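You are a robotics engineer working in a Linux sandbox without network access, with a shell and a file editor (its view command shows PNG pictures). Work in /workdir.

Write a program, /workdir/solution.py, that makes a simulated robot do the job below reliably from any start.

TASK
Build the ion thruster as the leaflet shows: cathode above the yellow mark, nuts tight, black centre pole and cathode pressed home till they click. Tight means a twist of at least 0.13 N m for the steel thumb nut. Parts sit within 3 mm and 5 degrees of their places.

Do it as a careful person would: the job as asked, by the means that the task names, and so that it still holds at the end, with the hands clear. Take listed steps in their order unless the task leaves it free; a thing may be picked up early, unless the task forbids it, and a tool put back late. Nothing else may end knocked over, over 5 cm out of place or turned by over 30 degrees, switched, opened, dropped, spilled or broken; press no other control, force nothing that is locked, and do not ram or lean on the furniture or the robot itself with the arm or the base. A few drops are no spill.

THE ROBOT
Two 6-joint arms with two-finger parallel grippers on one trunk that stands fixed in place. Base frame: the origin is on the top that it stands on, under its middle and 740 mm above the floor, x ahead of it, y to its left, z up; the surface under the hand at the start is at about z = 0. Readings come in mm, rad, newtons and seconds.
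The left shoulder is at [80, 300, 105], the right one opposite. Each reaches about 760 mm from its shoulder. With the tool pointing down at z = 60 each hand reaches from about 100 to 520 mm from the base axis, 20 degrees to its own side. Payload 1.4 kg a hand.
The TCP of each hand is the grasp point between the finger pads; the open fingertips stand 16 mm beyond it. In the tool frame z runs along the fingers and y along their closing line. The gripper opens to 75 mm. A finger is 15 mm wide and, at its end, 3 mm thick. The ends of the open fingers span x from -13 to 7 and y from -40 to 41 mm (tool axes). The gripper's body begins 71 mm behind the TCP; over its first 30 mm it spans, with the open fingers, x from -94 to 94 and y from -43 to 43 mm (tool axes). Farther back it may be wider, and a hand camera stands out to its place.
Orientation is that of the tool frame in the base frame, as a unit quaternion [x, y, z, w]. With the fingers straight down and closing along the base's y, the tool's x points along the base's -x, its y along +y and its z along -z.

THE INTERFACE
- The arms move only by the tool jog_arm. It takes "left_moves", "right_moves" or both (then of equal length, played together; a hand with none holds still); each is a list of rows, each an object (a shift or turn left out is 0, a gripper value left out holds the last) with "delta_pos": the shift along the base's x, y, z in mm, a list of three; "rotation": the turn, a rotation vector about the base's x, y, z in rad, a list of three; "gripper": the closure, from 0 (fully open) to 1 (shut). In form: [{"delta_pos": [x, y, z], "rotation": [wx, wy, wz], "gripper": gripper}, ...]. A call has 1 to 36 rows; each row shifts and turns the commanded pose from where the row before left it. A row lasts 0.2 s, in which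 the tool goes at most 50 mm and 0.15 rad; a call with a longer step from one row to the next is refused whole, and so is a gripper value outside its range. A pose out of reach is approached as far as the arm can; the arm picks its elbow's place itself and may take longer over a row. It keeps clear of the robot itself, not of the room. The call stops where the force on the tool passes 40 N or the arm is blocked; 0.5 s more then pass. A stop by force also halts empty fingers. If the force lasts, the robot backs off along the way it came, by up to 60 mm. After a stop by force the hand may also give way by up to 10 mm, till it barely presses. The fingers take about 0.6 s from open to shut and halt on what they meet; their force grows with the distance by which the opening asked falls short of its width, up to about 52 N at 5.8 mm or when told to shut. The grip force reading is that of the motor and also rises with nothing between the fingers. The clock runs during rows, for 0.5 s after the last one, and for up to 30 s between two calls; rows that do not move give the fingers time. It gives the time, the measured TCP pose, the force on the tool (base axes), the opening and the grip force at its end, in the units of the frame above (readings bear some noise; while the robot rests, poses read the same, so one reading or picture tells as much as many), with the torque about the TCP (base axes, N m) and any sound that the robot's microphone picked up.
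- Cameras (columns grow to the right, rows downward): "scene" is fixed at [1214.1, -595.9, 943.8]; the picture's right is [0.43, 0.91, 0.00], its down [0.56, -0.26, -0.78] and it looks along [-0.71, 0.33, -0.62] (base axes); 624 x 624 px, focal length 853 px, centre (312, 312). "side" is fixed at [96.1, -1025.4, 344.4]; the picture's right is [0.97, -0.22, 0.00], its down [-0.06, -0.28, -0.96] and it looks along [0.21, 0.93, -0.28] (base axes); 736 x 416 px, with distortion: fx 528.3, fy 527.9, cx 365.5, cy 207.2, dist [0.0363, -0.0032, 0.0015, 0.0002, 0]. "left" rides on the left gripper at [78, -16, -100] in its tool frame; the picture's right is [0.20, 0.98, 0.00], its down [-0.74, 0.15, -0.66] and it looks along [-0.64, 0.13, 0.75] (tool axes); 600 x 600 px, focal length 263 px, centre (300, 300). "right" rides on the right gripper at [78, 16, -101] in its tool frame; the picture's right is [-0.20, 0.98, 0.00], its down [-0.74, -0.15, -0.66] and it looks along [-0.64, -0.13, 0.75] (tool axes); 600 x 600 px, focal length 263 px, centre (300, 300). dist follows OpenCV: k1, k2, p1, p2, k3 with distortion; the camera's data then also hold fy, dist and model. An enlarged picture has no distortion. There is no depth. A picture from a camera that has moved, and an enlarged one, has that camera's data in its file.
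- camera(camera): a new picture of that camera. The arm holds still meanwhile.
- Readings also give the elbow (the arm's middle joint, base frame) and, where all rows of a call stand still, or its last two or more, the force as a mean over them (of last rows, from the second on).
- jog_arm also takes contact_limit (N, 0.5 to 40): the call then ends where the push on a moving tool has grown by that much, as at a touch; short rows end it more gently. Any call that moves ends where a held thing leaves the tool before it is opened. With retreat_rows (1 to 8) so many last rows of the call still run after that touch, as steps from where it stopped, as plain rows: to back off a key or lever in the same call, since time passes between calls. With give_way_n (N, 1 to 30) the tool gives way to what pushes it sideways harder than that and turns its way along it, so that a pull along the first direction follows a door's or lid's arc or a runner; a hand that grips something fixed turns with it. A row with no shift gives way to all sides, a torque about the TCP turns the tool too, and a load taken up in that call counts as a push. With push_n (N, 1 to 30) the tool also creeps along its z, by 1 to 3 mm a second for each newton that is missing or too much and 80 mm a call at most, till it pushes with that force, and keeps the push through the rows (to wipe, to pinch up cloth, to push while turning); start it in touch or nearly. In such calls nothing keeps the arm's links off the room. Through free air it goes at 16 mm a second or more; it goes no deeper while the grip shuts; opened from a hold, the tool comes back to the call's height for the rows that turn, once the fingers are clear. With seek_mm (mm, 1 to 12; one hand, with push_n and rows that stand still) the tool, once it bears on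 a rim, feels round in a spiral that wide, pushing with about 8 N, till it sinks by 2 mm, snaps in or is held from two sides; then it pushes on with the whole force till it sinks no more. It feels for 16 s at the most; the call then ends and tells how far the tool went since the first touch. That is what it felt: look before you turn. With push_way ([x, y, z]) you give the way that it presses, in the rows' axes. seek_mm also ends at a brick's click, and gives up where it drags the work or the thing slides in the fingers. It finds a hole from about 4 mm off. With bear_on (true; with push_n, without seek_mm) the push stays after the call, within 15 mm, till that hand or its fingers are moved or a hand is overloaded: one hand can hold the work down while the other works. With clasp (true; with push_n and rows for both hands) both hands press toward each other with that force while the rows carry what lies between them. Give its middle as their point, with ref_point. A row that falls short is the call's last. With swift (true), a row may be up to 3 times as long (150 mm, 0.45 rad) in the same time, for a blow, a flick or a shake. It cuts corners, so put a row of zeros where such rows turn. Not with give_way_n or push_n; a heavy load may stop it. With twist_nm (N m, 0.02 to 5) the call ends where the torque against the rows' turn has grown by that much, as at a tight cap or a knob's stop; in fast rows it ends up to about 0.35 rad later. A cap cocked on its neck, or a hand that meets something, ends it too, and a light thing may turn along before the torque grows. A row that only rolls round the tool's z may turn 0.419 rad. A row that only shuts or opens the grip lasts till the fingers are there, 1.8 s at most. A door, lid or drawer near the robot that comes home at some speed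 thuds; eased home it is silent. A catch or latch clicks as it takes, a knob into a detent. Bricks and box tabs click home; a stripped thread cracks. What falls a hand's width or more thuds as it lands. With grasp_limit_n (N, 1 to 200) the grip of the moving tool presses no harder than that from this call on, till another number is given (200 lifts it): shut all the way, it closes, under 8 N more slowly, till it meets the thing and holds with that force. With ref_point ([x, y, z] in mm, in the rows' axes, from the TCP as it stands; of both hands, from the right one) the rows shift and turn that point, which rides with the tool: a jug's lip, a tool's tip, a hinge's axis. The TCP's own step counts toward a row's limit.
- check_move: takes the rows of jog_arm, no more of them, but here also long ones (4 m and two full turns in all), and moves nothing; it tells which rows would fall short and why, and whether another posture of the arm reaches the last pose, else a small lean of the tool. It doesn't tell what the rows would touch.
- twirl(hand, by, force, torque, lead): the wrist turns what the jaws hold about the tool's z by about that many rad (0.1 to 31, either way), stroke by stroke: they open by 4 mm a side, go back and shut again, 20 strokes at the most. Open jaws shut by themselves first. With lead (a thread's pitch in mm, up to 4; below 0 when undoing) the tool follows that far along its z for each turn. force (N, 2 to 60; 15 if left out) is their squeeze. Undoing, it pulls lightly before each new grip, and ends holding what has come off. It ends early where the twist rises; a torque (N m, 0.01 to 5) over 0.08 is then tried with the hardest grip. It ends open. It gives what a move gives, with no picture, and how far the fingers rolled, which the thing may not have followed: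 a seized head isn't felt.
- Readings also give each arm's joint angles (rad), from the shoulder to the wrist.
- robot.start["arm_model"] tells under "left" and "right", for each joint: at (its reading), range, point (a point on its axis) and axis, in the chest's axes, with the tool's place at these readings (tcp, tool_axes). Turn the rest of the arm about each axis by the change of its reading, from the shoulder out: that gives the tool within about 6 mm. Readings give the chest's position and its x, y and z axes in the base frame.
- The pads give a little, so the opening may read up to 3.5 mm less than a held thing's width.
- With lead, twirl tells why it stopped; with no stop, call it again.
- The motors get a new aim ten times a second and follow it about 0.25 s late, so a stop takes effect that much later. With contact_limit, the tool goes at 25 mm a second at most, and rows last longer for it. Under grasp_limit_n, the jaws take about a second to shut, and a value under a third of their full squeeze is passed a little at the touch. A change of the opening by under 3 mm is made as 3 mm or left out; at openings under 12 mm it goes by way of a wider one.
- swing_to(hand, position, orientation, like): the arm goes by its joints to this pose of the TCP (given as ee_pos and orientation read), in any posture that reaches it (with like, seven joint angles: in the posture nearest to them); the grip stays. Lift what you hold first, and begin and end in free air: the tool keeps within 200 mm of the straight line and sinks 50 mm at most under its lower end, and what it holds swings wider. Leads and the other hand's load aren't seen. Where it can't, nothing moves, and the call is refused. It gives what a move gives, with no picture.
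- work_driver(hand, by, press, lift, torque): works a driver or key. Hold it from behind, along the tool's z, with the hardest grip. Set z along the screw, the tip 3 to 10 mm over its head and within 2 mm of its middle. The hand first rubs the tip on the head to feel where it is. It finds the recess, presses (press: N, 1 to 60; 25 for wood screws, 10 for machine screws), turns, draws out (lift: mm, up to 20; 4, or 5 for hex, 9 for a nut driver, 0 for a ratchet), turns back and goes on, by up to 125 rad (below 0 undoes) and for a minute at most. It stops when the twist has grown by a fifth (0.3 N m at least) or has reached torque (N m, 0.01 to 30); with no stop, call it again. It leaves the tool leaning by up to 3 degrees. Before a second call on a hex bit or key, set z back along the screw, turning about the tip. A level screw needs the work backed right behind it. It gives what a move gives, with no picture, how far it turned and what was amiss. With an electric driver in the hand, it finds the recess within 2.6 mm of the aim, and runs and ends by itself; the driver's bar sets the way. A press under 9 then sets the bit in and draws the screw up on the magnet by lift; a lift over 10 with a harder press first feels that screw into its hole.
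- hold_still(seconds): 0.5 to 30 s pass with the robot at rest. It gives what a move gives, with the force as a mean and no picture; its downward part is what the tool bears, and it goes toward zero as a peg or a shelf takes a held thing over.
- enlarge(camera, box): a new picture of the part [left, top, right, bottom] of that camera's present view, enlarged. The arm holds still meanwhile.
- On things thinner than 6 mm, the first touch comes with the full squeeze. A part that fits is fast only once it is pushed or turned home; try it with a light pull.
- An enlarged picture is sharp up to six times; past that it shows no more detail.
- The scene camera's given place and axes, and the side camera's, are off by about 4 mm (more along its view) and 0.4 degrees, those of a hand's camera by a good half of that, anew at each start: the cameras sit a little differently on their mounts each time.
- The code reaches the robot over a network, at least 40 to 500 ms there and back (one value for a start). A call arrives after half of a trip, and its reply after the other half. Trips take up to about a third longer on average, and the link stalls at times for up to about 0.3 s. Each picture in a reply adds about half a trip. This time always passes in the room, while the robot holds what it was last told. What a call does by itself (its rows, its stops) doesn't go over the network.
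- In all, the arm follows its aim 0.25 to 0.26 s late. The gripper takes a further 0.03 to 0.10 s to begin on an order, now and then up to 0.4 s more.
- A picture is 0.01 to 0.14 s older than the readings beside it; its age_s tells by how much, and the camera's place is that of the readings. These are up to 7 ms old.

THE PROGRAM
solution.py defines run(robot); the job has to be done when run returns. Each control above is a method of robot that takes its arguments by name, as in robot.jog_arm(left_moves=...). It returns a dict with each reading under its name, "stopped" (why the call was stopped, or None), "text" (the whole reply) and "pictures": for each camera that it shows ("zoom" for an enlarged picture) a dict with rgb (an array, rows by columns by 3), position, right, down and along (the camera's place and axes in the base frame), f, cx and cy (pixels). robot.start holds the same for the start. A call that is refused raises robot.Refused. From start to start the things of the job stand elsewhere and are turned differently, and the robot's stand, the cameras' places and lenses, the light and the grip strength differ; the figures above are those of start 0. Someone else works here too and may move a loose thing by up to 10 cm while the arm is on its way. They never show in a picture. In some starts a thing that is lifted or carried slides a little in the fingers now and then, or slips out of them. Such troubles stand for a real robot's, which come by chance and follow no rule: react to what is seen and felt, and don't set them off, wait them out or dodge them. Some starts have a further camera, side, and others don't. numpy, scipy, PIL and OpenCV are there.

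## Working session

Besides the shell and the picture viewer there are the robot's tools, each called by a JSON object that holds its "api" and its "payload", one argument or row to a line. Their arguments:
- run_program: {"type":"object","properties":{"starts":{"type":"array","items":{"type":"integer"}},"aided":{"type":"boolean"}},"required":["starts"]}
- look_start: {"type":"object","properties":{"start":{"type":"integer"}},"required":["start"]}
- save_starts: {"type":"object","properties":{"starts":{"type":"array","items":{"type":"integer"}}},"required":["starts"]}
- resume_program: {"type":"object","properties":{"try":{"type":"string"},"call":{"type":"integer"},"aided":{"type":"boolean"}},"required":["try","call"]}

Start 0 reads:
time_s: 0.0
left_ee_pos: [397.9, 297.5, 134.4]
left_orientation: [-0.001, 1.0, -0.002, 0.0]
left_force: [-0.6, 0.0, 0.0]
left_ft_torque: [-0.02, 0.0, -0.02]
left_finger_gap: 75.1
left_grasp_force: 0.0
left_joint angles: [0.005, 0.435, 0.0, 1.255, 1.45, 1.567, 0.007]
left_elbow: [191.0, 299.1, 344.1]
right_ee_pos: [399.2, -297.6, 130.3]
right_orientation: [0.001, 1.0, 0.002, 0.002]
right_force: [0.0, 0.2, -0.4]
right_ft_torque: [-0.03, -0.01, 0.0]
right_finger_gap: 75.1
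right_grasp_force: 0.0
right_joint angles: [0.005, 0.435, 0.0, 1.271, 1.431, 1.567, 0.007]
right_elbow: [191.0, -299.1, 343.9]
chest position: [-0.2, -0.0, 105.0]
chest axes: [[1.0, 0.0, 0.0], [0.0, 1.0, 0.0], [0.0, 0.0, 1.0]]
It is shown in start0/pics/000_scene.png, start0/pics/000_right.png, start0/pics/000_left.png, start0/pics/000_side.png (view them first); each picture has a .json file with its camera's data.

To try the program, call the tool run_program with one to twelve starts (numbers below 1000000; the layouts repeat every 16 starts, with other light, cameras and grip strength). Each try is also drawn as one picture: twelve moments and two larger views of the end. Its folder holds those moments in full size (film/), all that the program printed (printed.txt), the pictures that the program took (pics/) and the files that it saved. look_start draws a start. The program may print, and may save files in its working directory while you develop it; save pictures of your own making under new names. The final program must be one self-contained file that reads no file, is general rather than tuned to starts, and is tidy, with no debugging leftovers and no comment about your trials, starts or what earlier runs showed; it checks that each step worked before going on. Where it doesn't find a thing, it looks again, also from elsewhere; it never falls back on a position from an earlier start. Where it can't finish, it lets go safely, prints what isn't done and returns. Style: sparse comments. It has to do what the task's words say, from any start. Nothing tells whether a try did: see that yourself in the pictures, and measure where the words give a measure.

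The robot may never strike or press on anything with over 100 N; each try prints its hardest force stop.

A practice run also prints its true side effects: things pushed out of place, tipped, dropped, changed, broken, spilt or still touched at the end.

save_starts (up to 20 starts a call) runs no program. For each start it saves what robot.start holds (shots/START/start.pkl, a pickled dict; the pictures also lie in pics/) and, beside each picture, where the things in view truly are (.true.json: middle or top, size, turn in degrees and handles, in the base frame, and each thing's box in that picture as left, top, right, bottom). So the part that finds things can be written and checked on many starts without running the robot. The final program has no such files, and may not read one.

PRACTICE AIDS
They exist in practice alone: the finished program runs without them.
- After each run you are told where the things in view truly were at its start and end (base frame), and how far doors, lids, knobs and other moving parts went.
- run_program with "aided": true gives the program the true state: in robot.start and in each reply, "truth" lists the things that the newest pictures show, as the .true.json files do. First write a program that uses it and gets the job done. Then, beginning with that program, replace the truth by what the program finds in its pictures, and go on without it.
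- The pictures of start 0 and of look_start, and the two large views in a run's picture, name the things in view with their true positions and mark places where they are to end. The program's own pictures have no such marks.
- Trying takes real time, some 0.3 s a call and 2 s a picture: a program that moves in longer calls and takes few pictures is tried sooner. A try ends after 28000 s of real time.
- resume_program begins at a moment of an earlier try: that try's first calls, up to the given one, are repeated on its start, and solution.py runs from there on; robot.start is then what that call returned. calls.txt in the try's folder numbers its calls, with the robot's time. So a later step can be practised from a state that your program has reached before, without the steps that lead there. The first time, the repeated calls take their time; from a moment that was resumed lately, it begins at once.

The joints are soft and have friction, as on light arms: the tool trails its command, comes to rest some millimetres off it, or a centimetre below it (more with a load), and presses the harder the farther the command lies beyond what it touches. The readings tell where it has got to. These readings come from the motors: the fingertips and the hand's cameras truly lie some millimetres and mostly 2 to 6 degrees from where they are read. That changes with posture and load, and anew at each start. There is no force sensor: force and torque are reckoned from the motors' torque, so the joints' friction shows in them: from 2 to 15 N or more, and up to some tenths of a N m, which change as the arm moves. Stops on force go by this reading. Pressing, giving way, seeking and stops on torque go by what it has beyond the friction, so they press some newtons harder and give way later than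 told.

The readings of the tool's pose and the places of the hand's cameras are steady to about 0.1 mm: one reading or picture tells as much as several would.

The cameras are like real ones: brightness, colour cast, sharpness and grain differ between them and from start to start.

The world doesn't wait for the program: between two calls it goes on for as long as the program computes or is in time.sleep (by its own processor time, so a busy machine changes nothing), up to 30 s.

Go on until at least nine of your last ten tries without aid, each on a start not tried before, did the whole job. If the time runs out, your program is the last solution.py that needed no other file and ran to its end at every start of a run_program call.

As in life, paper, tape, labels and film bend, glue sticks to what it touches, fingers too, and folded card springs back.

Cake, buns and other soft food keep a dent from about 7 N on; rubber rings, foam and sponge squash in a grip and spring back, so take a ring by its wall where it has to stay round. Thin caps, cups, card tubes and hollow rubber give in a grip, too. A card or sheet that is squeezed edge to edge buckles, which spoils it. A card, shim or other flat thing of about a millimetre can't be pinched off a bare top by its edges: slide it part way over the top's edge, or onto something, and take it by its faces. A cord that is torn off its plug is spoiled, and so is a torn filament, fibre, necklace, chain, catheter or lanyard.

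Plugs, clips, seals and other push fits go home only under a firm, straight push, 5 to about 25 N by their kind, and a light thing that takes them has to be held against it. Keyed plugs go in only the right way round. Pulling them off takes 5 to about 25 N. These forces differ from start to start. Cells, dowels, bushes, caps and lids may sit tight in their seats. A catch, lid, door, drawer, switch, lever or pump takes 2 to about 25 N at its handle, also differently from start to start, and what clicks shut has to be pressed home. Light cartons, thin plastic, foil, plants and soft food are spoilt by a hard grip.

```bash
cd /workdir; ls -laR . | head -50; cat start0/pics/*.json; nproc; free -g; python3 -V; pip list 2>/dev/null
```

```text
.:
total 16
drwxr-xr-x  4 agent agent 4096 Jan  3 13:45 .
drwxr-xr-x 22 root  root  4096 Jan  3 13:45 ..
drwxr-xr-x  2 agent agent 4096 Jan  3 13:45 pics
drwxr-xr-x  3 agent agent 4096 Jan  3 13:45 start0

./pics:
total 8
drwxr-xr-x 2 agent agent 4096 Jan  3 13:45 .
drwxr-xr-x 4 agent agent 4096 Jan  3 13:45 ..

./start0:
total 12
drwxr-xr-x 3 agent agent 4096 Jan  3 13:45 .
drwxr-xr-x 4 agent agent 4096 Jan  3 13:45 ..
drwxr-xr-x 2 agent agent 4096 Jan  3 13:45 pics

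./start0/pics:
total 2008
drwxr-xr-x 2 agent agent   4096 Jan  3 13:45 .
drwxr-xr-x 3 agent agent   4096 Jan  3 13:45 ..
-rw-r--r-- 1 agent agent    192 Jan  1  1970 000_left.json
-rw-r--r-- 1 agent agent 456701 Jan  1  1970 000_left.png
-rw-r--r-- 1 agent agent    196 Jan  1  1970 000_right.json
-rw-r--r-- 1 agent agent 523029 Jan  1  1970 000_right.png
-rw-r--r-- 1 agent agent    194 Jan  1  1970 000_scene.json
-rw-r--r-- 1 agent agent 546397 Jan  1  1970 000_scene.png
-rw-r--r-- 1 agent agent    274 Jan  1  1970 000_side.json
-rw-r--r-- 1 agent agent 499501 Jan  1  1970 000_side.png
{"position": [319.1, 281.4, 236.3], "right": [-0.2036, 0.979, -0.0048], "down": [0.7385, 0.1568, 0.6559], "along": [0.6428, 0.13, -0.7549], "f": 263.1, "cx": 300.0, "cy": 300.0, "age_s": 0.02}{"position": [320.7, -282.8, 229.9], "right": [0.2053, 0.9787, 0.0034], "down": [0.7357, -0.1567, 0.659], "along": [0.6455, -0.1328, -0.7521], "f": 263.1, "cx": 300.0, "cy": 300.0, "age_s": 0.034}{"position": [1214.1, -595.9, 943.8], "right": [0.4254, 0.905, 0.0], "down": [0.561, -0.2637, -0.7847], "along": [-0.7102, 0.3338, -0.6199], "f": 852.6, "cx": 312.0, "cy": 312.0, "age_s": 0.024}{"position": [96.1, -1025.4, 344.4], "right": [0.9747, -0.2237, 0.0], "down": [-0.0637, -0.2774, -0.9587], "along": [0.2145, 0.9344, -0.2846], "f": 528.3, "cx": 365.5, "cy": 207.2, "fy": 527.9, "dist": [0.0363, -0.0032, 0.0015, 0.0002, 0], "model": "radial", "age_s": 0.033}2
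               total        used        free      shared  buff/cache   available
Mem:               3           0           3           0           0           3
Swap:              0           0           0
Python 3.13.15
```

View /workdir/start0/pics/000_scene.png

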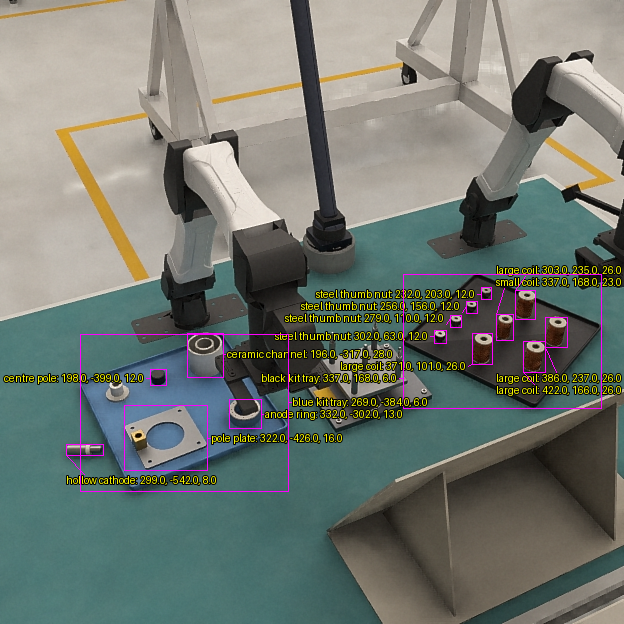

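View /workdir/start0/pics/000_right.png

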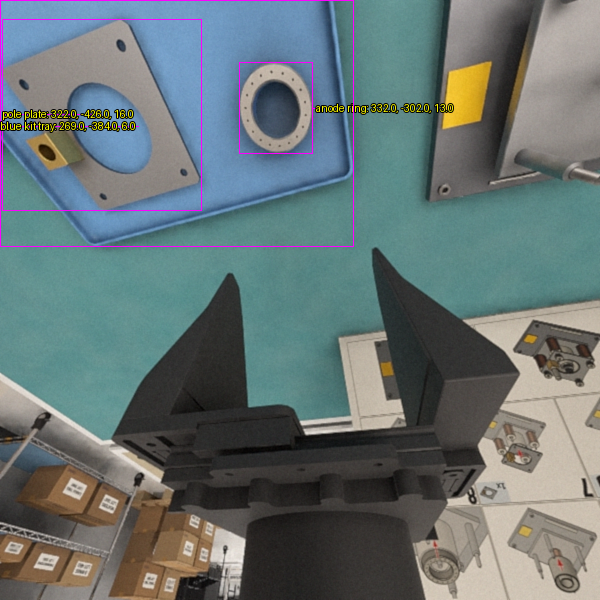

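View /workdir/start0/pics/000_left.png

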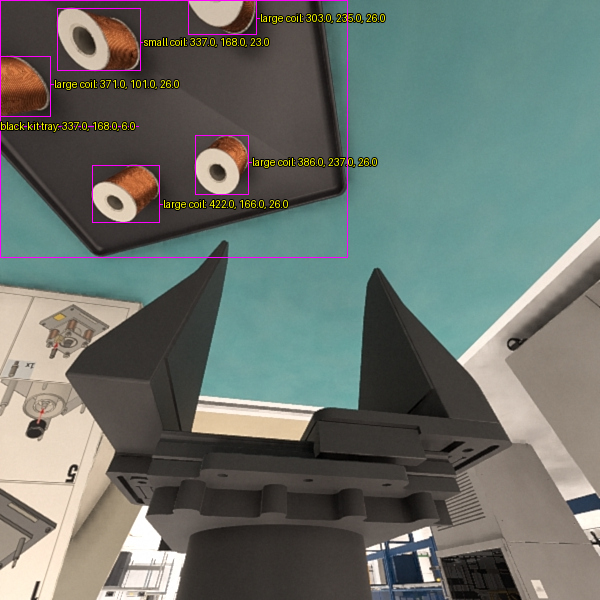

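View /workdir/start0/pics/000_side.png

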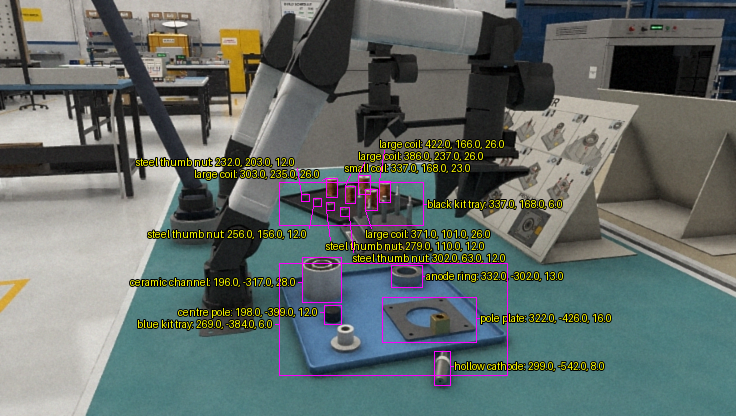

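{"api": "save_starts", "payload": {
  "starts": [0,1,2,3,4,5,6,7,8,9,10,11,12,13,14,15]
}}

```text
shots/0: start.pkl, pics/000_scene.true.json, pics/000_right.true.json, pics/000_left.true.json, pics/000_side.true.json
shots/1: start.pkl, pics/000_scene.true.json, pics/000_right.true.json, pics/000_left.true.json, pics/000_side.true.json
shots/2: start.pkl, pics/000_scene.true.json, pics/000_right.true.json, pics/000_left.true.json, pics/000_side.true.json
shots/3: start.pkl, pics/000_scene.true.json, pics/000_right.true.json, pics/000_left.true.json, pics/000_side.true.json
shots/4: start.pkl, pics/000_scene.true.json, pics/000_right.true.json, pics/000_left.true.json, pics/000_side.true.json
shots/5: start.pkl, pics/000_scene.true.json, pics/000_right.true.json, pics/000_left.true.json, pics/000_side.true.json
shots/6: start.pkl, pics/000_scene.true.json, pics/000_right.true.json, pics/000_left.true.json, pics/000_side.true.json
shots/7: start.pkl, pics/000_scene.true.json, pics/000_right.true.json, pics/000_left.true.json, pics/000_side.true.json
shots/8: start.pkl, pics/000_scene.true.json, pics/000_right.true.json, pics/000_left.true.json, pics/000_side.true.json
shots/9: start.pkl, pics/000_scene.true.json, pics/000_right.true.json, pics/000_left.true.json, pics/000_side.true.json
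shots/10: start.pkl, pics/000_scene.true.json, pics/000_right.true.json, pics/000_left.true.json, pics/000_side.true.json
shots/11: start.pkl, pics/000_scene.true.json, pics/000_right.true.json, pics/000_left.true.json, pics/000_side.true.json
shots/12: start.pkl, pics/000_scene.true.json, pics/000_right.true.json, pics/000_left.true.json, pics/000_side.true.json
shots/13: start.pkl, pics/000_scene.true.json, pics/000_right.true.json, pics/000_left.true.json, pics/000_side.true.json
shots/14: start.pkl, pics/000_scene.true.json, pics/000_right.true.json, pics/000_left.true.json, pics/000_side.true.json
shots/15: start.pkl, pics/000_scene.true.json, pics/000_right.true.json, pics/000_left.true.json, pics/000_side.true.json
```

```bash
cd /workdir; ls -R shots | head -40; python3 -c "
import numpy, scipy, cv2, PIL; print(numpy.__version__, scipy.__version__, cv2.__version__, PIL.__version__)"; python3 -c "import matplotlib"; python3 -c "import torch"; python3 -c "import sklearn"; python3 -c "import numba"; which gcc g++ cc
```

```text
shots:
0
1
10
11
12
13
14
15
2
3
4
5
6
7
8
9

shots/0:
pics
start.pkl

shots/0/pics:
000_left.json
000_left.png
000_left.true.json
000_right.json
000_right.png
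000_right.true.json
000_scene.json
000_scene.png
000_scene.true.json
000_side.json
000_side.png
000_side.true.json

shots/1:
pics
start.pkl

2.3.5 1.16.1 4.12.0 12.3.0Traceback (most recent call last):
  File "<string>", line 1, in <module>
    import matplotlib
ModuleNotFoundError: No module named 'matplotlib'
Traceback (most recent call last):
  File "<string>", line 1, in <module>
    import torch
ModuleNotFoundError: No module named 'torch'
Traceback (most recent call last):
  File "<string>", line 1, in <module>
    import sklearn
ModuleNotFoundError: No module named 'sklearn'
Traceback (most recent call last):
  File "<string>", line 1, in <module>
    import numba
ModuleNotFoundError: No module named 'numba'
which: no gcc in (/usr/local/sbin:/usr/local/bin:/usr/sbin:/usr/bin:/sbin:/bin)
which: no g++ in (/usr/local/sbin:/usr/local/bin:/usr/sbin:/usr/bin:/sbin:/bin)
which: no cc in (/usr/local/sbin:/usr/local/bin:/usr/sbin:/usr/bin:/sbin:/bin)
```

```bash
cd /workdir; cat shots/0/pics/000_scene.true.json; echo; python3 -c "
import pickle
s=pickle.load(open('shots/0/start.pkl','rb'))
for k,v in s.items():
    if k=='pictures':
        for c,p in v.items(): print(c,{a:(b if a!='rgb' else b.shape) for a,b in p.items()})
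    else: print(k,repr(v))
"
```

```text
{"time_s": 0.0, "things": [{"name": "small coil", "centre": [337.0, 168.0, 23.0], "size": [23.0, 23.0, 38.0], "yaw": -63.0, "tilt": 0, "foot_top_z": [4.0, 42.0], "box": [496, 314, 513, 340]}, {"name": "ceramic channel", "centre": [196.0, -317.0, 28.0], "size": [56.0, 56.0, 48.0], "yaw": -86.0, "tilt": 0, "foot_top_z": [4.0, 52.0], "box": [187, 333, 223, 377]}, {"name": "anode ring", "centre": [332.0, -302.0, 13.0], "size": [49.0, 49.0, 18.0], "yaw": -86.0, "tilt": 0, "foot_top_z": [4.0, 22.0], "box": [229, 399, 261, 428]}, {"name": "large coil", "centre": [303.0, 235.0, 26.0], "size": [28.0, 28.0, 44.0], "yaw": -63.0, "tilt": 0, "foot_top_z": [4.0, 48.0], "box": [515, 290, 535, 319]}, {"name": "large coil", "centre": [371.0, 101.0, 26.0], "size": [28.0, 28.0, 44.0], "yaw": -63.0, "tilt": 0, "foot_top_z": [4.0, 48.0], "box": [472, 333, 492, 364]}, {"name": "large coil", "centre": [386.0, 237.0, 26.0], "size": [28.0, 28.0, 44.0], "yaw": -63.0, "tilt": 0, "foot_top_z": [4.0, 48.0], "box": [545, 317, 567, 347]}, {"name": "large coil", "centre": [422.0, 166.0, 26.0], "size": [28.0, 28.0, 44.0], "yaw": -63.0, "tilt": 0, "foot_top_z": [4.0, 48.0], "box": [523, 341, 545, 372]}, {"name": "pole plate", "centre": [322.0, -426.0, 16.0], "size": [96.0, 96.0, 24.0], "yaw": -86.0, "tilt": 0, "foot_top_z": [4.0, 28.0], "box": [124, 405, 207, 470]}, {"name": "steel thumb nut", "centre": [232.0, 203.0, 12.0], "size": [18.0, 18.0, 16.0], "yaw": -63.0, "tilt": 0, "foot_top_z": [4.0, 20.0], "box": [481, 287, 491, 299]}, {"name": "steel thumb nut", "centre": [256.0, 156.0, 12.0], "size": [18.0, 18.0, 16.0], "yaw": -63.0, "tilt": 0, "foot_top_z": [4.0, 20.0], "box": [466, 301, 477, 313]}, {"name": "steel thumb nut", "centre": [279.0, 110.0, 12.0], "size":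 [18.0, 18.0, 16.0], "yaw": -63.0, "tilt": 0, "foot_top_z": [4.0, 20.0], "box": [450, 315, 461, 327]}, {"name": "steel thumb nut", "centre": [302.0, 63.0, 12.0], "size": [18.0, 18.0, 16.0], "yaw": -63.0, "tilt": 0, "foot_top_z": [4.0, 20.0], "box": [434, 330, 446, 343]}, {"name": "centre pole", "centre": [198.0, -399.0, 12.0], "size": [23.0, 23.0, 16.0], "yaw": -86.0, "tilt": 0, "foot_top_z": [4.0, 20.0], "box": [150, 369, 166, 385]}, {"name": "hollow cathode", "centre": [299.0, -542.0, 8.0], "size": [16.0, 16.0, 52.0], "yaw": -25.0, "tilt": 92, "foot_top_z": [-4.0, 20.0], "box": [66, 444, 103, 455]}, {"name": "black kit tray", "centre": [337.0, 168.0, 6.0], "size": [250.0, 250.0, 12.0], "yaw": -63.0, "tilt": 0, "foot_top_z": [0.0, 12.0], "box": [403, 274, 601, 408]}, {"name": "blue kit tray", "centre": [269.0, -384.0, 6.0], "size": [250.0, 250.0, 12.0], "yaw": -86.0, "tilt": 0, "foot_top_z": [0.0, 12.0], "box": [80, 334, 288, 491]}]}
stopped None
text 'time_s: 0.0\nleft_ee_pos: [397.9, 297.5, 134.4]\nleft_orientation: [-0.001, 1.0, -0.002, 0.0]\nleft_force: [-0.6, 0.0, 0.0]\nleft_ft_torque: [-0.02, 0.0, -0.02]\nleft_finger_gap: 75.1\nleft_grasp_force: 0.0\nleft_joint angles: [0.005, 0.435, 0.0, 1.255, 1.45, 1.567, 0.007]\nleft_elbow: [191.0, 299.1, 344.1]\nright_ee_pos: [399.2, -297.6, 130.3]\nright_orientation: [0.001, 1.0, 0.002, 0.002]\nright_force: [0.0, 0.2, -0.4]\nright_ft_torque: [-0.03, -0.01, 0.0]\nright_finger_gap: 75.1\nright_grasp_force: 0.0\nright_joint angles: [0.005, 0.435, 0.0, 1.271, 1.431, 1.567, 0.007]\nright_elbow: [191.0, -299.1, 343.9]\nchest position: [-0.2, -0.0, 105.0]\nchest axes: [[1.0, 0.0, 0.0], [0.0, 1.0, 0.0], [0.0, 0.0, 1.0]]'
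time_s 0.0
left_ee_pos [397.9, 297.5, 134.4]
left_orientation [-0.001, 1.0, -0.002, 0.0]
left_force [-0.6, 0.0, 0.0]
left_ft_torque [-0.02, 0.0, -0.02]
left_finger_gap 75.1
left_grasp_force 0.0
left_joint angles [0.005, 0.435, 0.0, 1.255, 1.45, 1.567, 0.007]
left_elbow [191.0, 299.1, 344.1]
right_ee_pos [399.2, -297.6, 130.3]
right_orientation [0.001, 1.0, 0.002, 0.002]
right_force [0.0, 0.2, -0.4]
right_ft_torque [-0.03, -0.01, 0.0]
right_finger_gap 75.1
right_grasp_force 0.0
right_joint angles [0.005, 0.435, 0.0, 1.271, 1.431, 1.567, 0.007]
right_elbow [191.0, -299.1, 343.9]
chest position [-0.2, -0.0, 105.0]
chest axes [[1.0, 0.0, 0.0], [0.0, 1.0, 0.0], [0.0, 0.0, 1.0]]
scene {'position': array([1214.1, -595.9,  943.8]), 'right': array([0.4254, 0.905 , 0.    ]), 'down': array([ 0.561 , -0.2637, -0.7847]), 'along': array([-0.7102,  0.3338, -0.6199]), 'f': 852.6, 'cx': 312.0, 'cy': 312.0, 'age_s': 0.024, 'rgb': (624, 624, 3)}
right {'position': array([ 320.7, -282.8,  229.9]), 'right': array([0.2053, 0.9787, 0.0034]), 'down': array([ 0.7357, -0.1567,  0.659 ]), 'along': array([ 0.6455, -0.1328, -0.7521]), 'f': 263.1, 'cx': 300.0, 'cy': 300.0, 'age_s': 0.034, 'rgb': (600, 600, 3)}
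left {'position': array([319.1, 281.4, 236.3]), 'right': array([-0.2036,  0.979 , -0.0048]), 'down': array([0.7385, 0.1568, 0.6559]), 'along': array([ 0.6428,  0.13  , -0.7549]), 'f': 263.1, 'cx': 300.0, 'cy': 300.0, 'age_s': 0.02, 'rgb': (600, 600, 3)}
side {'position': array([   96.1, -1025.4,   344.4]), 'right': array([ 0.9747, -0.2237,  0.    ]), 'down': array([-0.0637, -0.2774, -0.9587]), 'along': array([ 0.2145,  0.9344, -0.2846]), 'f': 528.3, 'cx': 365.5, 'cy': 207.2, 'fy': 527.9, 'dist': array([ 0.0363, -0.0032,  0.0015,  0.0002,  0.    ]), 'model': 'radial', 'age_s': 0.033, 'rgb': (416, 736, 3)}
arm_model {'left': {'at': [0.00471, 0.43546, 0.0, 1.25559, 1.45002, 1.56661, 0.00628], 'range': [[-2.58309, 3.01942], [-1.53589, 2.05949], [0.0, 0.0], [0.03491, 3.05433], [-1.53589, 1.53589], [0.03491, 3.10669], [-2.05949, 2.05949]], 'point': [[60.0, 300.0, -40.9], [80.0, 299.9, 0.0], [80.0, 299.9, 0.0], [191.4, 299.3, 239.4], [441.8, 298.2, 269.6], [481.3, 298.0, 195.6], [441.8, 298.0, 160.3]], 'axis': [[0.0, 0.0, -1.0], [0.0048, 1.0, 0.0], [0.0, 0.0, 0.0], [0.0048, 1.0, 0.0], [0.0048, 1.0, 0.0], [1.0, -0.0048, 0.0006], [-0.0005, 0.0042, 1.0]], 'slides': [False, False, False, False, False, False, False], 'tcp': [397.9, 297.4, 29.3], 'tool_axes': [[-1.0, -0.0015, -0.0005], [-0.0014, 1.0, -0.0042], [0.0005, -0.0042, -1.0]]}, 'right': {'at': [0.00454, 0.43511, 0.0, 1.27112, 1.431, 1.56748, 0.00628], 'range': [[-2.58309, 3.01942], [-1.53589, 2.05949], [0.0, 0.0], [0.03491, 3.05433], [-1.53589, 1.53589], [0.03491, 3.10669], [-2.05949, 2.05949]], 'point': [[60.0, -300.0, -40.9], [80.0, -299.9, 0.0], [80.0, -299.9, 0.0], [191.3, -299.4, 239.4], [442.1, -298.2, 265.8], [482.0, -298.1, 192.0], [442.6, -298.1, 156.5]], 'axis': [[0.0, 0.0, 1.0], [-0.0045, 1.0, 0.0], [0.0, 0.0, 0.0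], [-0.0045, 1.0, 0.0], [-0.0045, 1.0, 0.0], [-1.0, -0.0045, -0.0044], [0.0044, 0.0033, -1.0]], 'slides': [False, False, False, False, False, False, False], 'tcp': [399.2, -297.6, 25.3], 'tool_axes': [[-1.0, 0.0017, -0.0044], [0.0017, 1.0, 0.0033], [0.0044, 0.0033, -1.0]]}}
```

```bash
cd /workdir; python3 -c "
from PIL import Image
for g in range(4):
    im=Image.new('RGB',(1248,1248))
    for i in range(4):
        im.paste(Image.open(f'shots/{g*4+i}/pics/000_scene.png'),((i%2)*624,(i//2)*624))
    im.save(f'pics/scenes{g}.png')
"
```

```text
(no output)
```

View /workdir/pics/scenes0.png

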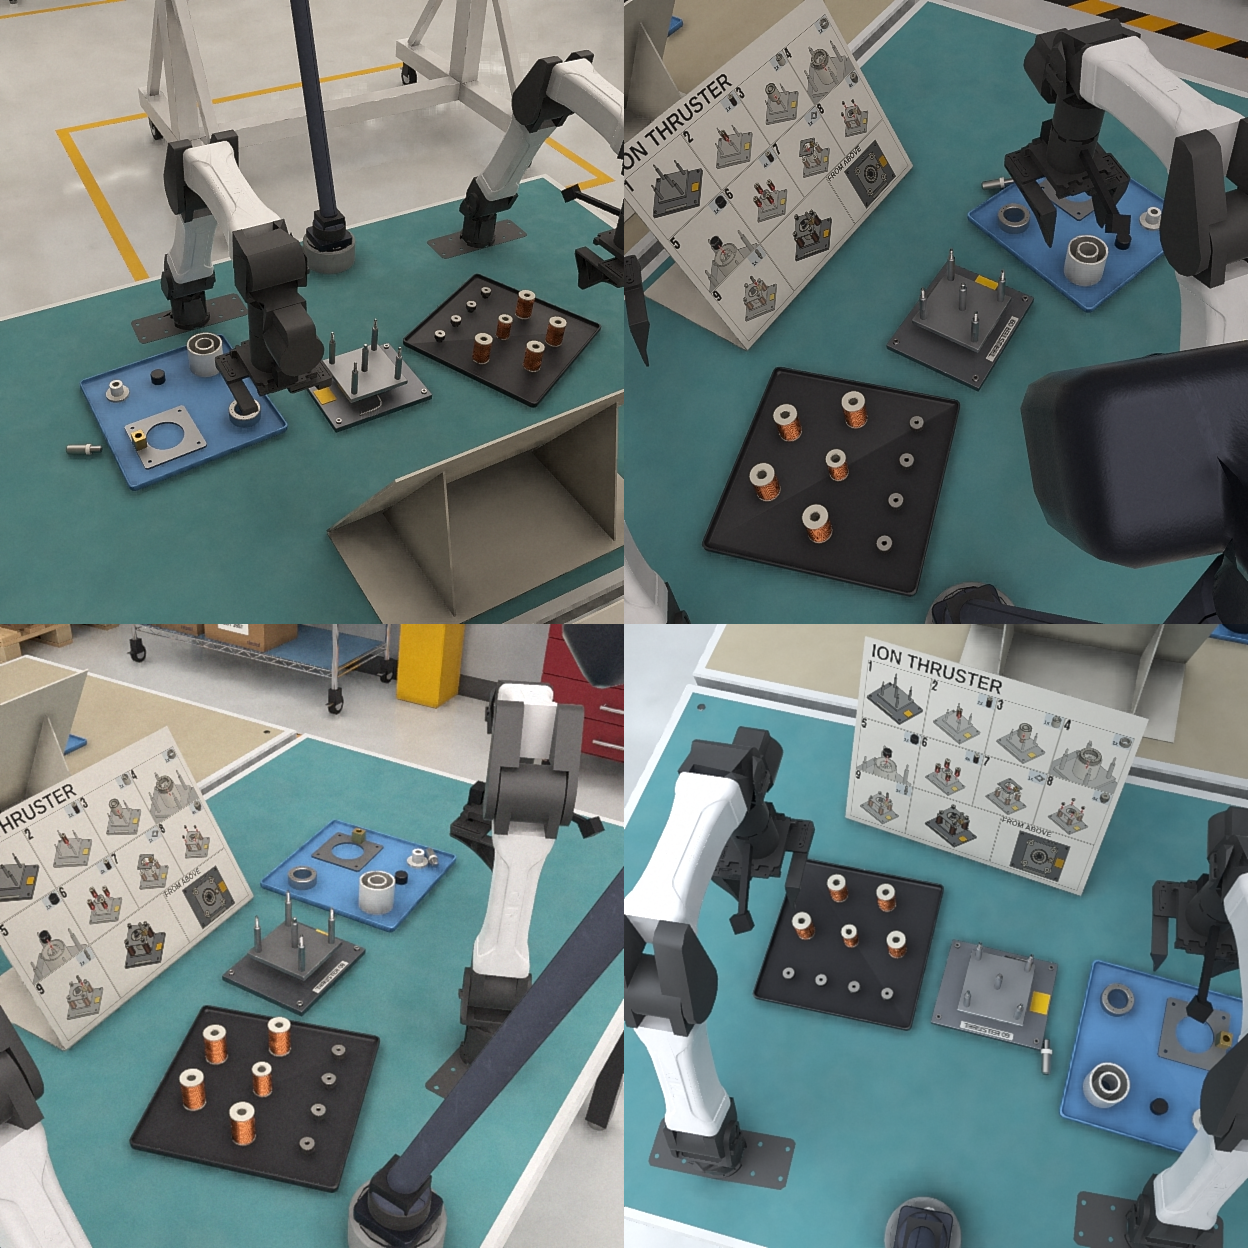

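View /workdir/pics/scenes1.png

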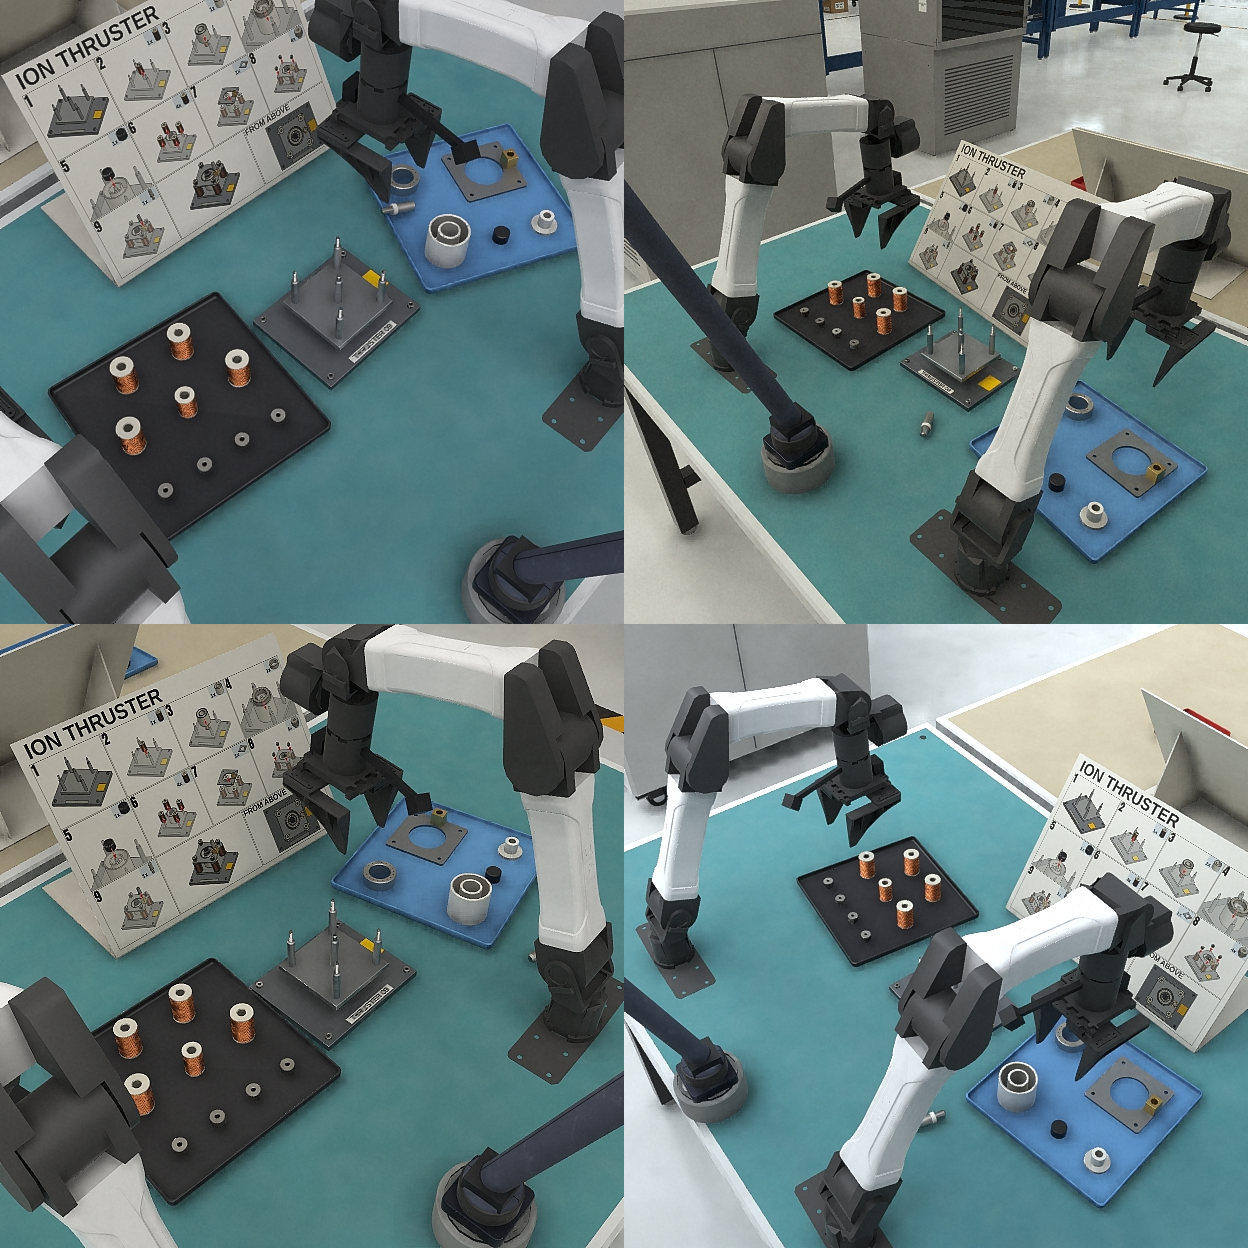

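View /workdir/pics/scenes2.png

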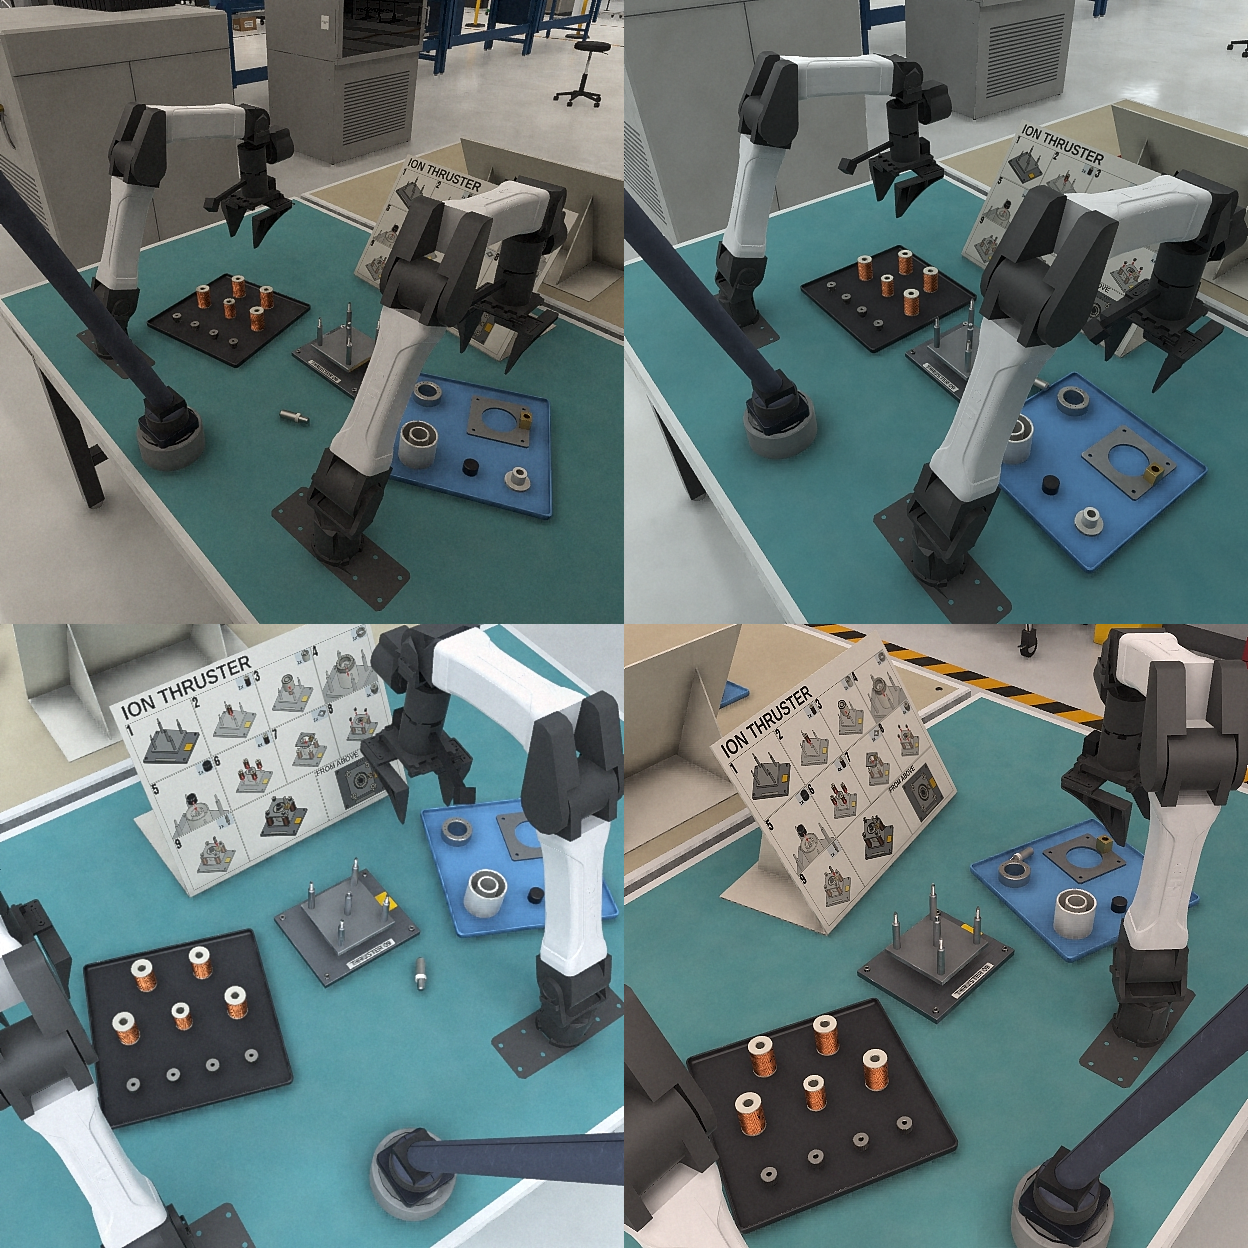

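View /workdir/pics/scenes3.png

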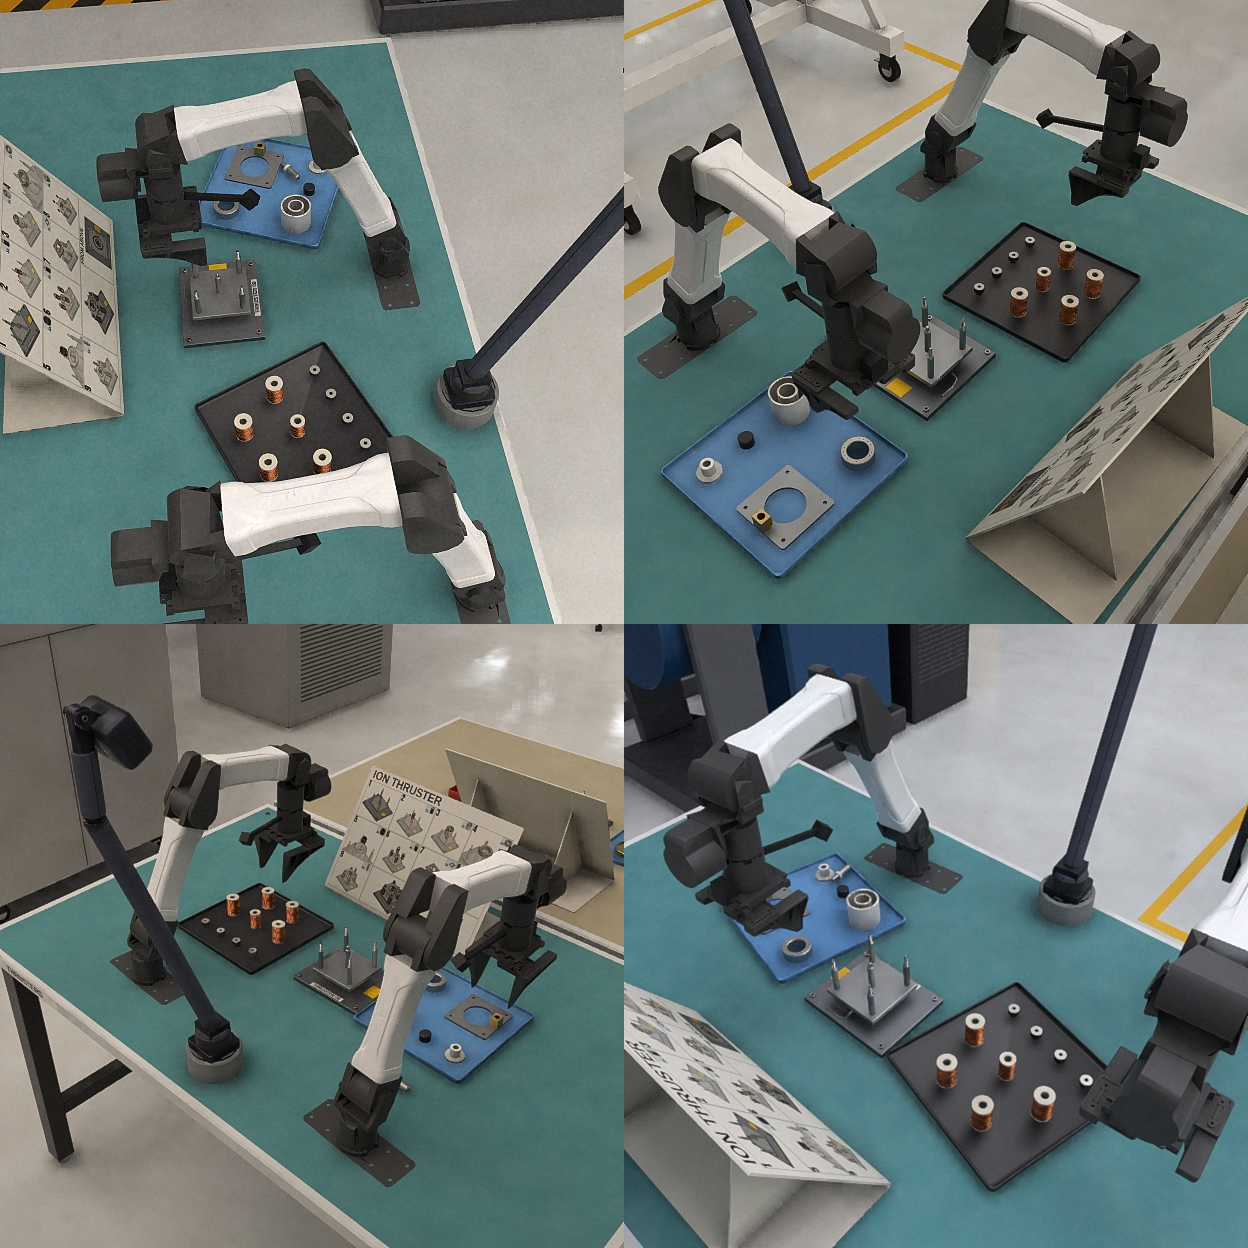

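```bash
cd /workdir; python3 -c "
import json,glob,pickle
for s in range(16):
    T={}
    for f in glob.glob(f'shots/{s}/pics/*.true.json'):
        for t in json.load(open(f))['things']:
            T[(t['name'],tuple(t['centre']))]=t
    st=pickle.load(open(f'shots/{s}/start.pkl','rb'))
    print(s,list(st['pictures']),st['pictures']['scene']['position'],st['left_ee_pos'],st['right_ee_pos'])
    for k in sorted(T):
        t=T[k]
        if t['name'] in ('large coil','steel thumb nut','small coil'): continue
        print('   ',t['name'],t['centre'],t['yaw'],t['tilt'],end=';')
    print()
"
```

```text
0 ['scene', 'right', 'left', 'side'] [1214.1 -595.9  943.8] [397.9, 297.5, 134.4] [399.2, -297.6, 130.3]
    anode ring [332.0, -302.0, 13.0] -86.0 0;    black kit tray [337.0, 168.0, 6.0] -63.0 0;    blue kit tray [269.0, -384.0, 6.0] -86.0 0;    centre pole [198.0, -399.0, 12.0] -86.0 0;    ceramic channel [196.0, -317.0, 28.0] -86.0 0;    hollow cathode [299.0, -542.0, 8.0] -25.0 92;    pole plate [322.0, -426.0, 16.0] -86.0 0;
1 ['scene', 'right', 'left', 'side'] [-187.2  105.   853.6] [399.7, 297.3, 116.5] [397.2, -298.2, 131.5]
    anode ring [542.0, -281.0, 13.0] -68.0 0;    blue kit tray [508.0, -379.0, 6.0] -68.0 0;    cathode holder [470.0, -478.0, 16.0] -68.0 0;    centre pole [445.0, -415.0, 12.0] -68.0 0;    ceramic channel [418.0, -337.0, 28.0] -68.0 0;    hollow cathode [622.0, -289.0, 12.0] -14.0 103;    pole plate [571.0, -402.0, 16.0] -68.0 0;
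2 ['scene', 'right', 'left', 'side'] [-261.3  465.7  803.4] [398.6, 298.0, 135.2] [158.9, -539.8, 131.0]
    anode ring [501.0, -461.0, 13.0] -83.0 0;    blue kit tray [443.0, -548.0, 6.0] -83.0 0;    cathode holder [383.0, -633.0, 16.0] -83.0 0;    centre pole [373.0, -567.0, 12.0] -83.0 0;    ceramic channel [366.0, -485.0, 28.0] -83.0 0;    hollow cathode [366.0, -653.0, 12.0] 49.0 92;    pole plate [498.0, -586.0, 16.0] -83.0 0;
3 ['scene', 'right', 'left', 'side'] [  30.1  -15.6 1005.2] [399.0, 298.0, 134.0] [397.0, -298.5, 129.9]
    anode ring [375.0, -233.0, 13.0] -97.0 0;    black kit tray [406.0, 188.0, 6.0] -92.0 0;    blue kit tray [298.0, -302.0, 6.0] -97.0 0;    centre pole [226.0, -303.0, 12.0] -97.0 0;    ceramic channel [240.0, -222.0, 28.0] -97.0 0;    hollow cathode [272.0, -137.0, 8.0] -82.0 92;    pole plate [343.0, -352.0, 16.0] -97.0 0;
4 ['scene', 'right', 'left', 'side'] [-24.3 334.9 915.6] [399.9, 297.6, 108.3] [398.5, -298.3, 130.8]
    anode ring [457.0, -384.0, 13.0] -118.0 0;    blue kit tray [360.0, -421.0, 6.0] -118.0 0;    cathode holder [260.0, -457.0, 16.0] -118.0 0;    centre pole [292.0, -397.0, 12.0] -118.0 0;    ceramic channel [333.0, -326.0, 28.0] -118.0 0;    hollow cathode [426.0, -337.0, 15.0] -116.0 99;    pole plate [383.0, -484.0, 16.0] -118.0 0;
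5 ['scene', 'right', 'left', 'side'] [-292.6 -561.2  675.2] [397.2, 297.7, 133.0] [398.6, -298.0, 130.9]
    anode ring [383.0, -228.0, 13.0] -99.0 0;    black kit tray [312.0, 240.0, 6.0] -90.0 0;    blue kit tray [303.0, -294.0, 6.0] -99.0 0;    centre pole [231.0, -293.0, 12.0] -99.0 0;    ceramic channel [248.0, -212.0, 28.0] -99.0 0;    hollow cathode [187.0, -77.0, 8.0] 112.0 92;    pole plate [346.0, -347.0, 16.0] -99.0 0;
6 ['scene', 'right', 'left', 'side'] [-133.3  418.1  845.6] [398.9, 297.8, 120.6] [397.0, -297.6, 129.9]
    anode ring [400.0, -348.0, 13.0] -80.0 0;    blue kit tray [346.0, -436.0, 6.0] -80.0 0;    centre pole [277.0, -458.0, 12.0] -80.0 0;    ceramic channel [267.0, -377.0, 28.0] -80.0 0;    hollow cathode [143.0, -378.0, 8.0] -8.0 92;    leaflet [642.0, -216.0, 133.0] -96.0 0;    pole plate [403.0, -472.0, 16.0] -80.0 0;
7 ['scene', 'right', 'left', 'side'] [-121.6 -776.5 1075.9] [396.8, 297.6, 124.7] [399.3, -298.2, 130.2]
    anode ring [498.0, -224.0, 13.0] -78.0 0;    black kit tray [431.0, 211.0, 6.0] -95.0 0;    blue kit tray [447.0, -314.0, 6.0] -78.0 0;    centre pole [378.0, -338.0, 12.0] -78.0 0;    ceramic channel [366.0, -257.0, 28.0] -78.0 0;    hollow cathode [236.0, -218.0, 8.0] -109.0 92;    pole plate [505.0, -348.0, 16.0] -78.0 0;
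8 ['scene', 'right', 'left', 'side'] [-278.8 -592.1  671.4] [396.5, 297.4, 130.9] [399.4, -298.1, 130.3]
    anode ring [375.0, -220.0, 13.0] -64.0 0;    black kit tray [290.0, 224.0, 6.0] -79.0 0;    blue kit tray [348.0, -320.0, 6.0] -64.0 0;    centre pole [288.0, -361.0, 12.0] -64.0 0;    ceramic channel [256.0, -286.0, 28.0] -64.0 0;    hollow cathode [177.0, -94.0, 8.0] -168.0 92;    pole plate [413.0, -339.0, 16.0] -64.0 0;
9 ['scene', 'right', 'left', 'side'] [-188.8 -608.3  686.5] [397.2, 298.1, 136.3] [397.9, -298.1, 131.3]
    anode ring [383.0, -224.0, 13.0] -90.0 0;    black kit tray [319.0, 196.0, 6.0] -87.0 0;    blue kit tray [315.0, -302.0, 6.0] -90.0 0;    centre pole [243.0, -312.0, 12.0] -90.0 0;    ceramic channel [247.0, -230.0, 28.0] -90.0 0;    hollow cathode [364.0, -158.0, 17.0] 100.0 85;    pole plate [365.0, -347.0, 16.0] -90.0 0;
10 ['scene', 'right', 'left', 'side'] [-144.   239.4  939.7] [399.7, 297.5, 110.9] [398.1, -298.2, 130.7]
    anode ring [406.0, -384.0, 13.0] -113.0 0;    black kit tray [335.0, 141.0, 6.0] -107.0 0;    blue kit tray [313.0, -429.0, 6.0] -113.0 0;    centre pole [242.0, -410.0, 12.0] -113.0 0;    ceramic channel [278.0, -336.0, 28.0] -113.0 0;    hollow cathode [225.0, -180.0, 8.0] -116.0 92;    pole plate [341.0, -490.0, 16.0] -113.0 0;
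11 ['scene', 'right', 'left', 'side'] [-164.9  433.1  803.2] [397.0, 297.7, 132.2] [206.9, -518.5, 131.0]
    anode ring [352.0, -457.0, 13.0] -111.0 0;    blue kit tray [261.0, -505.0, 6.0] -111.0 0;    cathode holder [165.0, -552.0, 16.0] -111.0 0;    centre pole [190.0, -489.0, 12.0] -111.0 0;    ceramic channel [223.0, -414.0, 28.0] -111.0 0;    hollow cathode [369.0, -501.0, 12.0] 161.0 92;    pole plate [291.0, -566.0, 16.0] -111.0 0;
12 ['scene', 'right', 'left', 'side'] [ 360.5  629.2 1240. ] [397.5, 297.9, 132.5] [397.9, -297.8, 131.0]
    anode ring [345.0, -473.0, 13.0] -114.0 0;    blue kit tray [251.0, -517.0, 6.0] -114.0 0;    centre pole [181.0, -497.0, 12.0] -114.0 0;    ceramic channel [218.0, -423.0, 28.0] -114.0 0;    hollow cathode [211.0, -552.0, 12.0] 121.0 92;    leaflet [653.0, -266.0, 133.0] -89.0 0;    pole plate [279.0, -578.0, 16.0] -114.0 0;
13 ['scene', 'right', 'left', 'side'] [ 994.6 -769.  1012.9] [398.2, 297.5, 132.8] [397.1, -298.1, 131.9]
    anode ring [431.0, -301.0, 13.0] -89.0 0;    black kit tray [416.0, 160.0, 6.0] -86.0 0;    blue kit tray [364.0, -379.0, 6.0] -89.0 0;    centre pole [292.0, -390.0, 12.0] -89.0 0;    ceramic channel [295.0, -308.0, 28.0] -89.0 0;    hollow cathode [246.0, -179.0, 8.0] 65.0 92;    pole plate [414.0, -424.0, 16.0] -89.0 0;
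14 ['scene', 'right', 'left', 'side'] [-646.4 -945.3 1081.3] [399.1, 297.8, 120.3] [397.0, -298.2, 130.6]
    anode ring [460.0, -120.0, 13.0] -87.0 0;    black kit tray [332.0, 284.0, 6.0] -88.0 0;    cathode holder [329.0, -283.0, 16.0] -87.0 0;    centre pole [325.0, -215.0, 12.0] -87.0 0;    ceramic channel [325.0, -133.0, 28.0] -87.0 0;    hollow cathode [203.0, -258.0, 8.0] -170.0 92;    pole plate [449.0, -243.0, 16.0] -87.0 0;
15 ['scene', 'right', 'left', 'side'] [864.8 310.1 774.2] [398.2, 297.5, 131.0] [397.8, -297.9, 130.7]
    anode ring [366.0, -317.0, 13.0] -109.0 0;    black kit tray [376.0, 96.0, 6.0] -111.0 0;    blue kit tray [276.0, -368.0, 6.0] -109.0 0;    centre pole [205.0, -354.0, 12.0] -109.0 0;    ceramic channel [235.0, -278.0, 28.0] -109.0 0;    hollow cathode [167.0, -394.0, 12.0] -90.0 92;    pole plate [309.0, -427.0, 16.0] -109.0 0;
```

```bash
cd /workdir; cat > solution.py <<'EOF'
import numpy as np
def run(robot):
    robot.enlarge(camera="scene", box=[220,0,380,160])
    robot.enlarge(camera="scene", box=[360,10,530,180])
    robot.enlarge(camera="scene", box=[215,110,375,270])
    robot.enlarge(camera="scene", box=[340,120,500,280])
    robot.enlarge(camera="scene", box=[290,300,440,450])
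    robot.enlarge(camera="scene", box=[420,330,624,534])
    robot.enlarge(camera="scene", box=[130,230,330,430])
EOF
```

```text
(no output)
```

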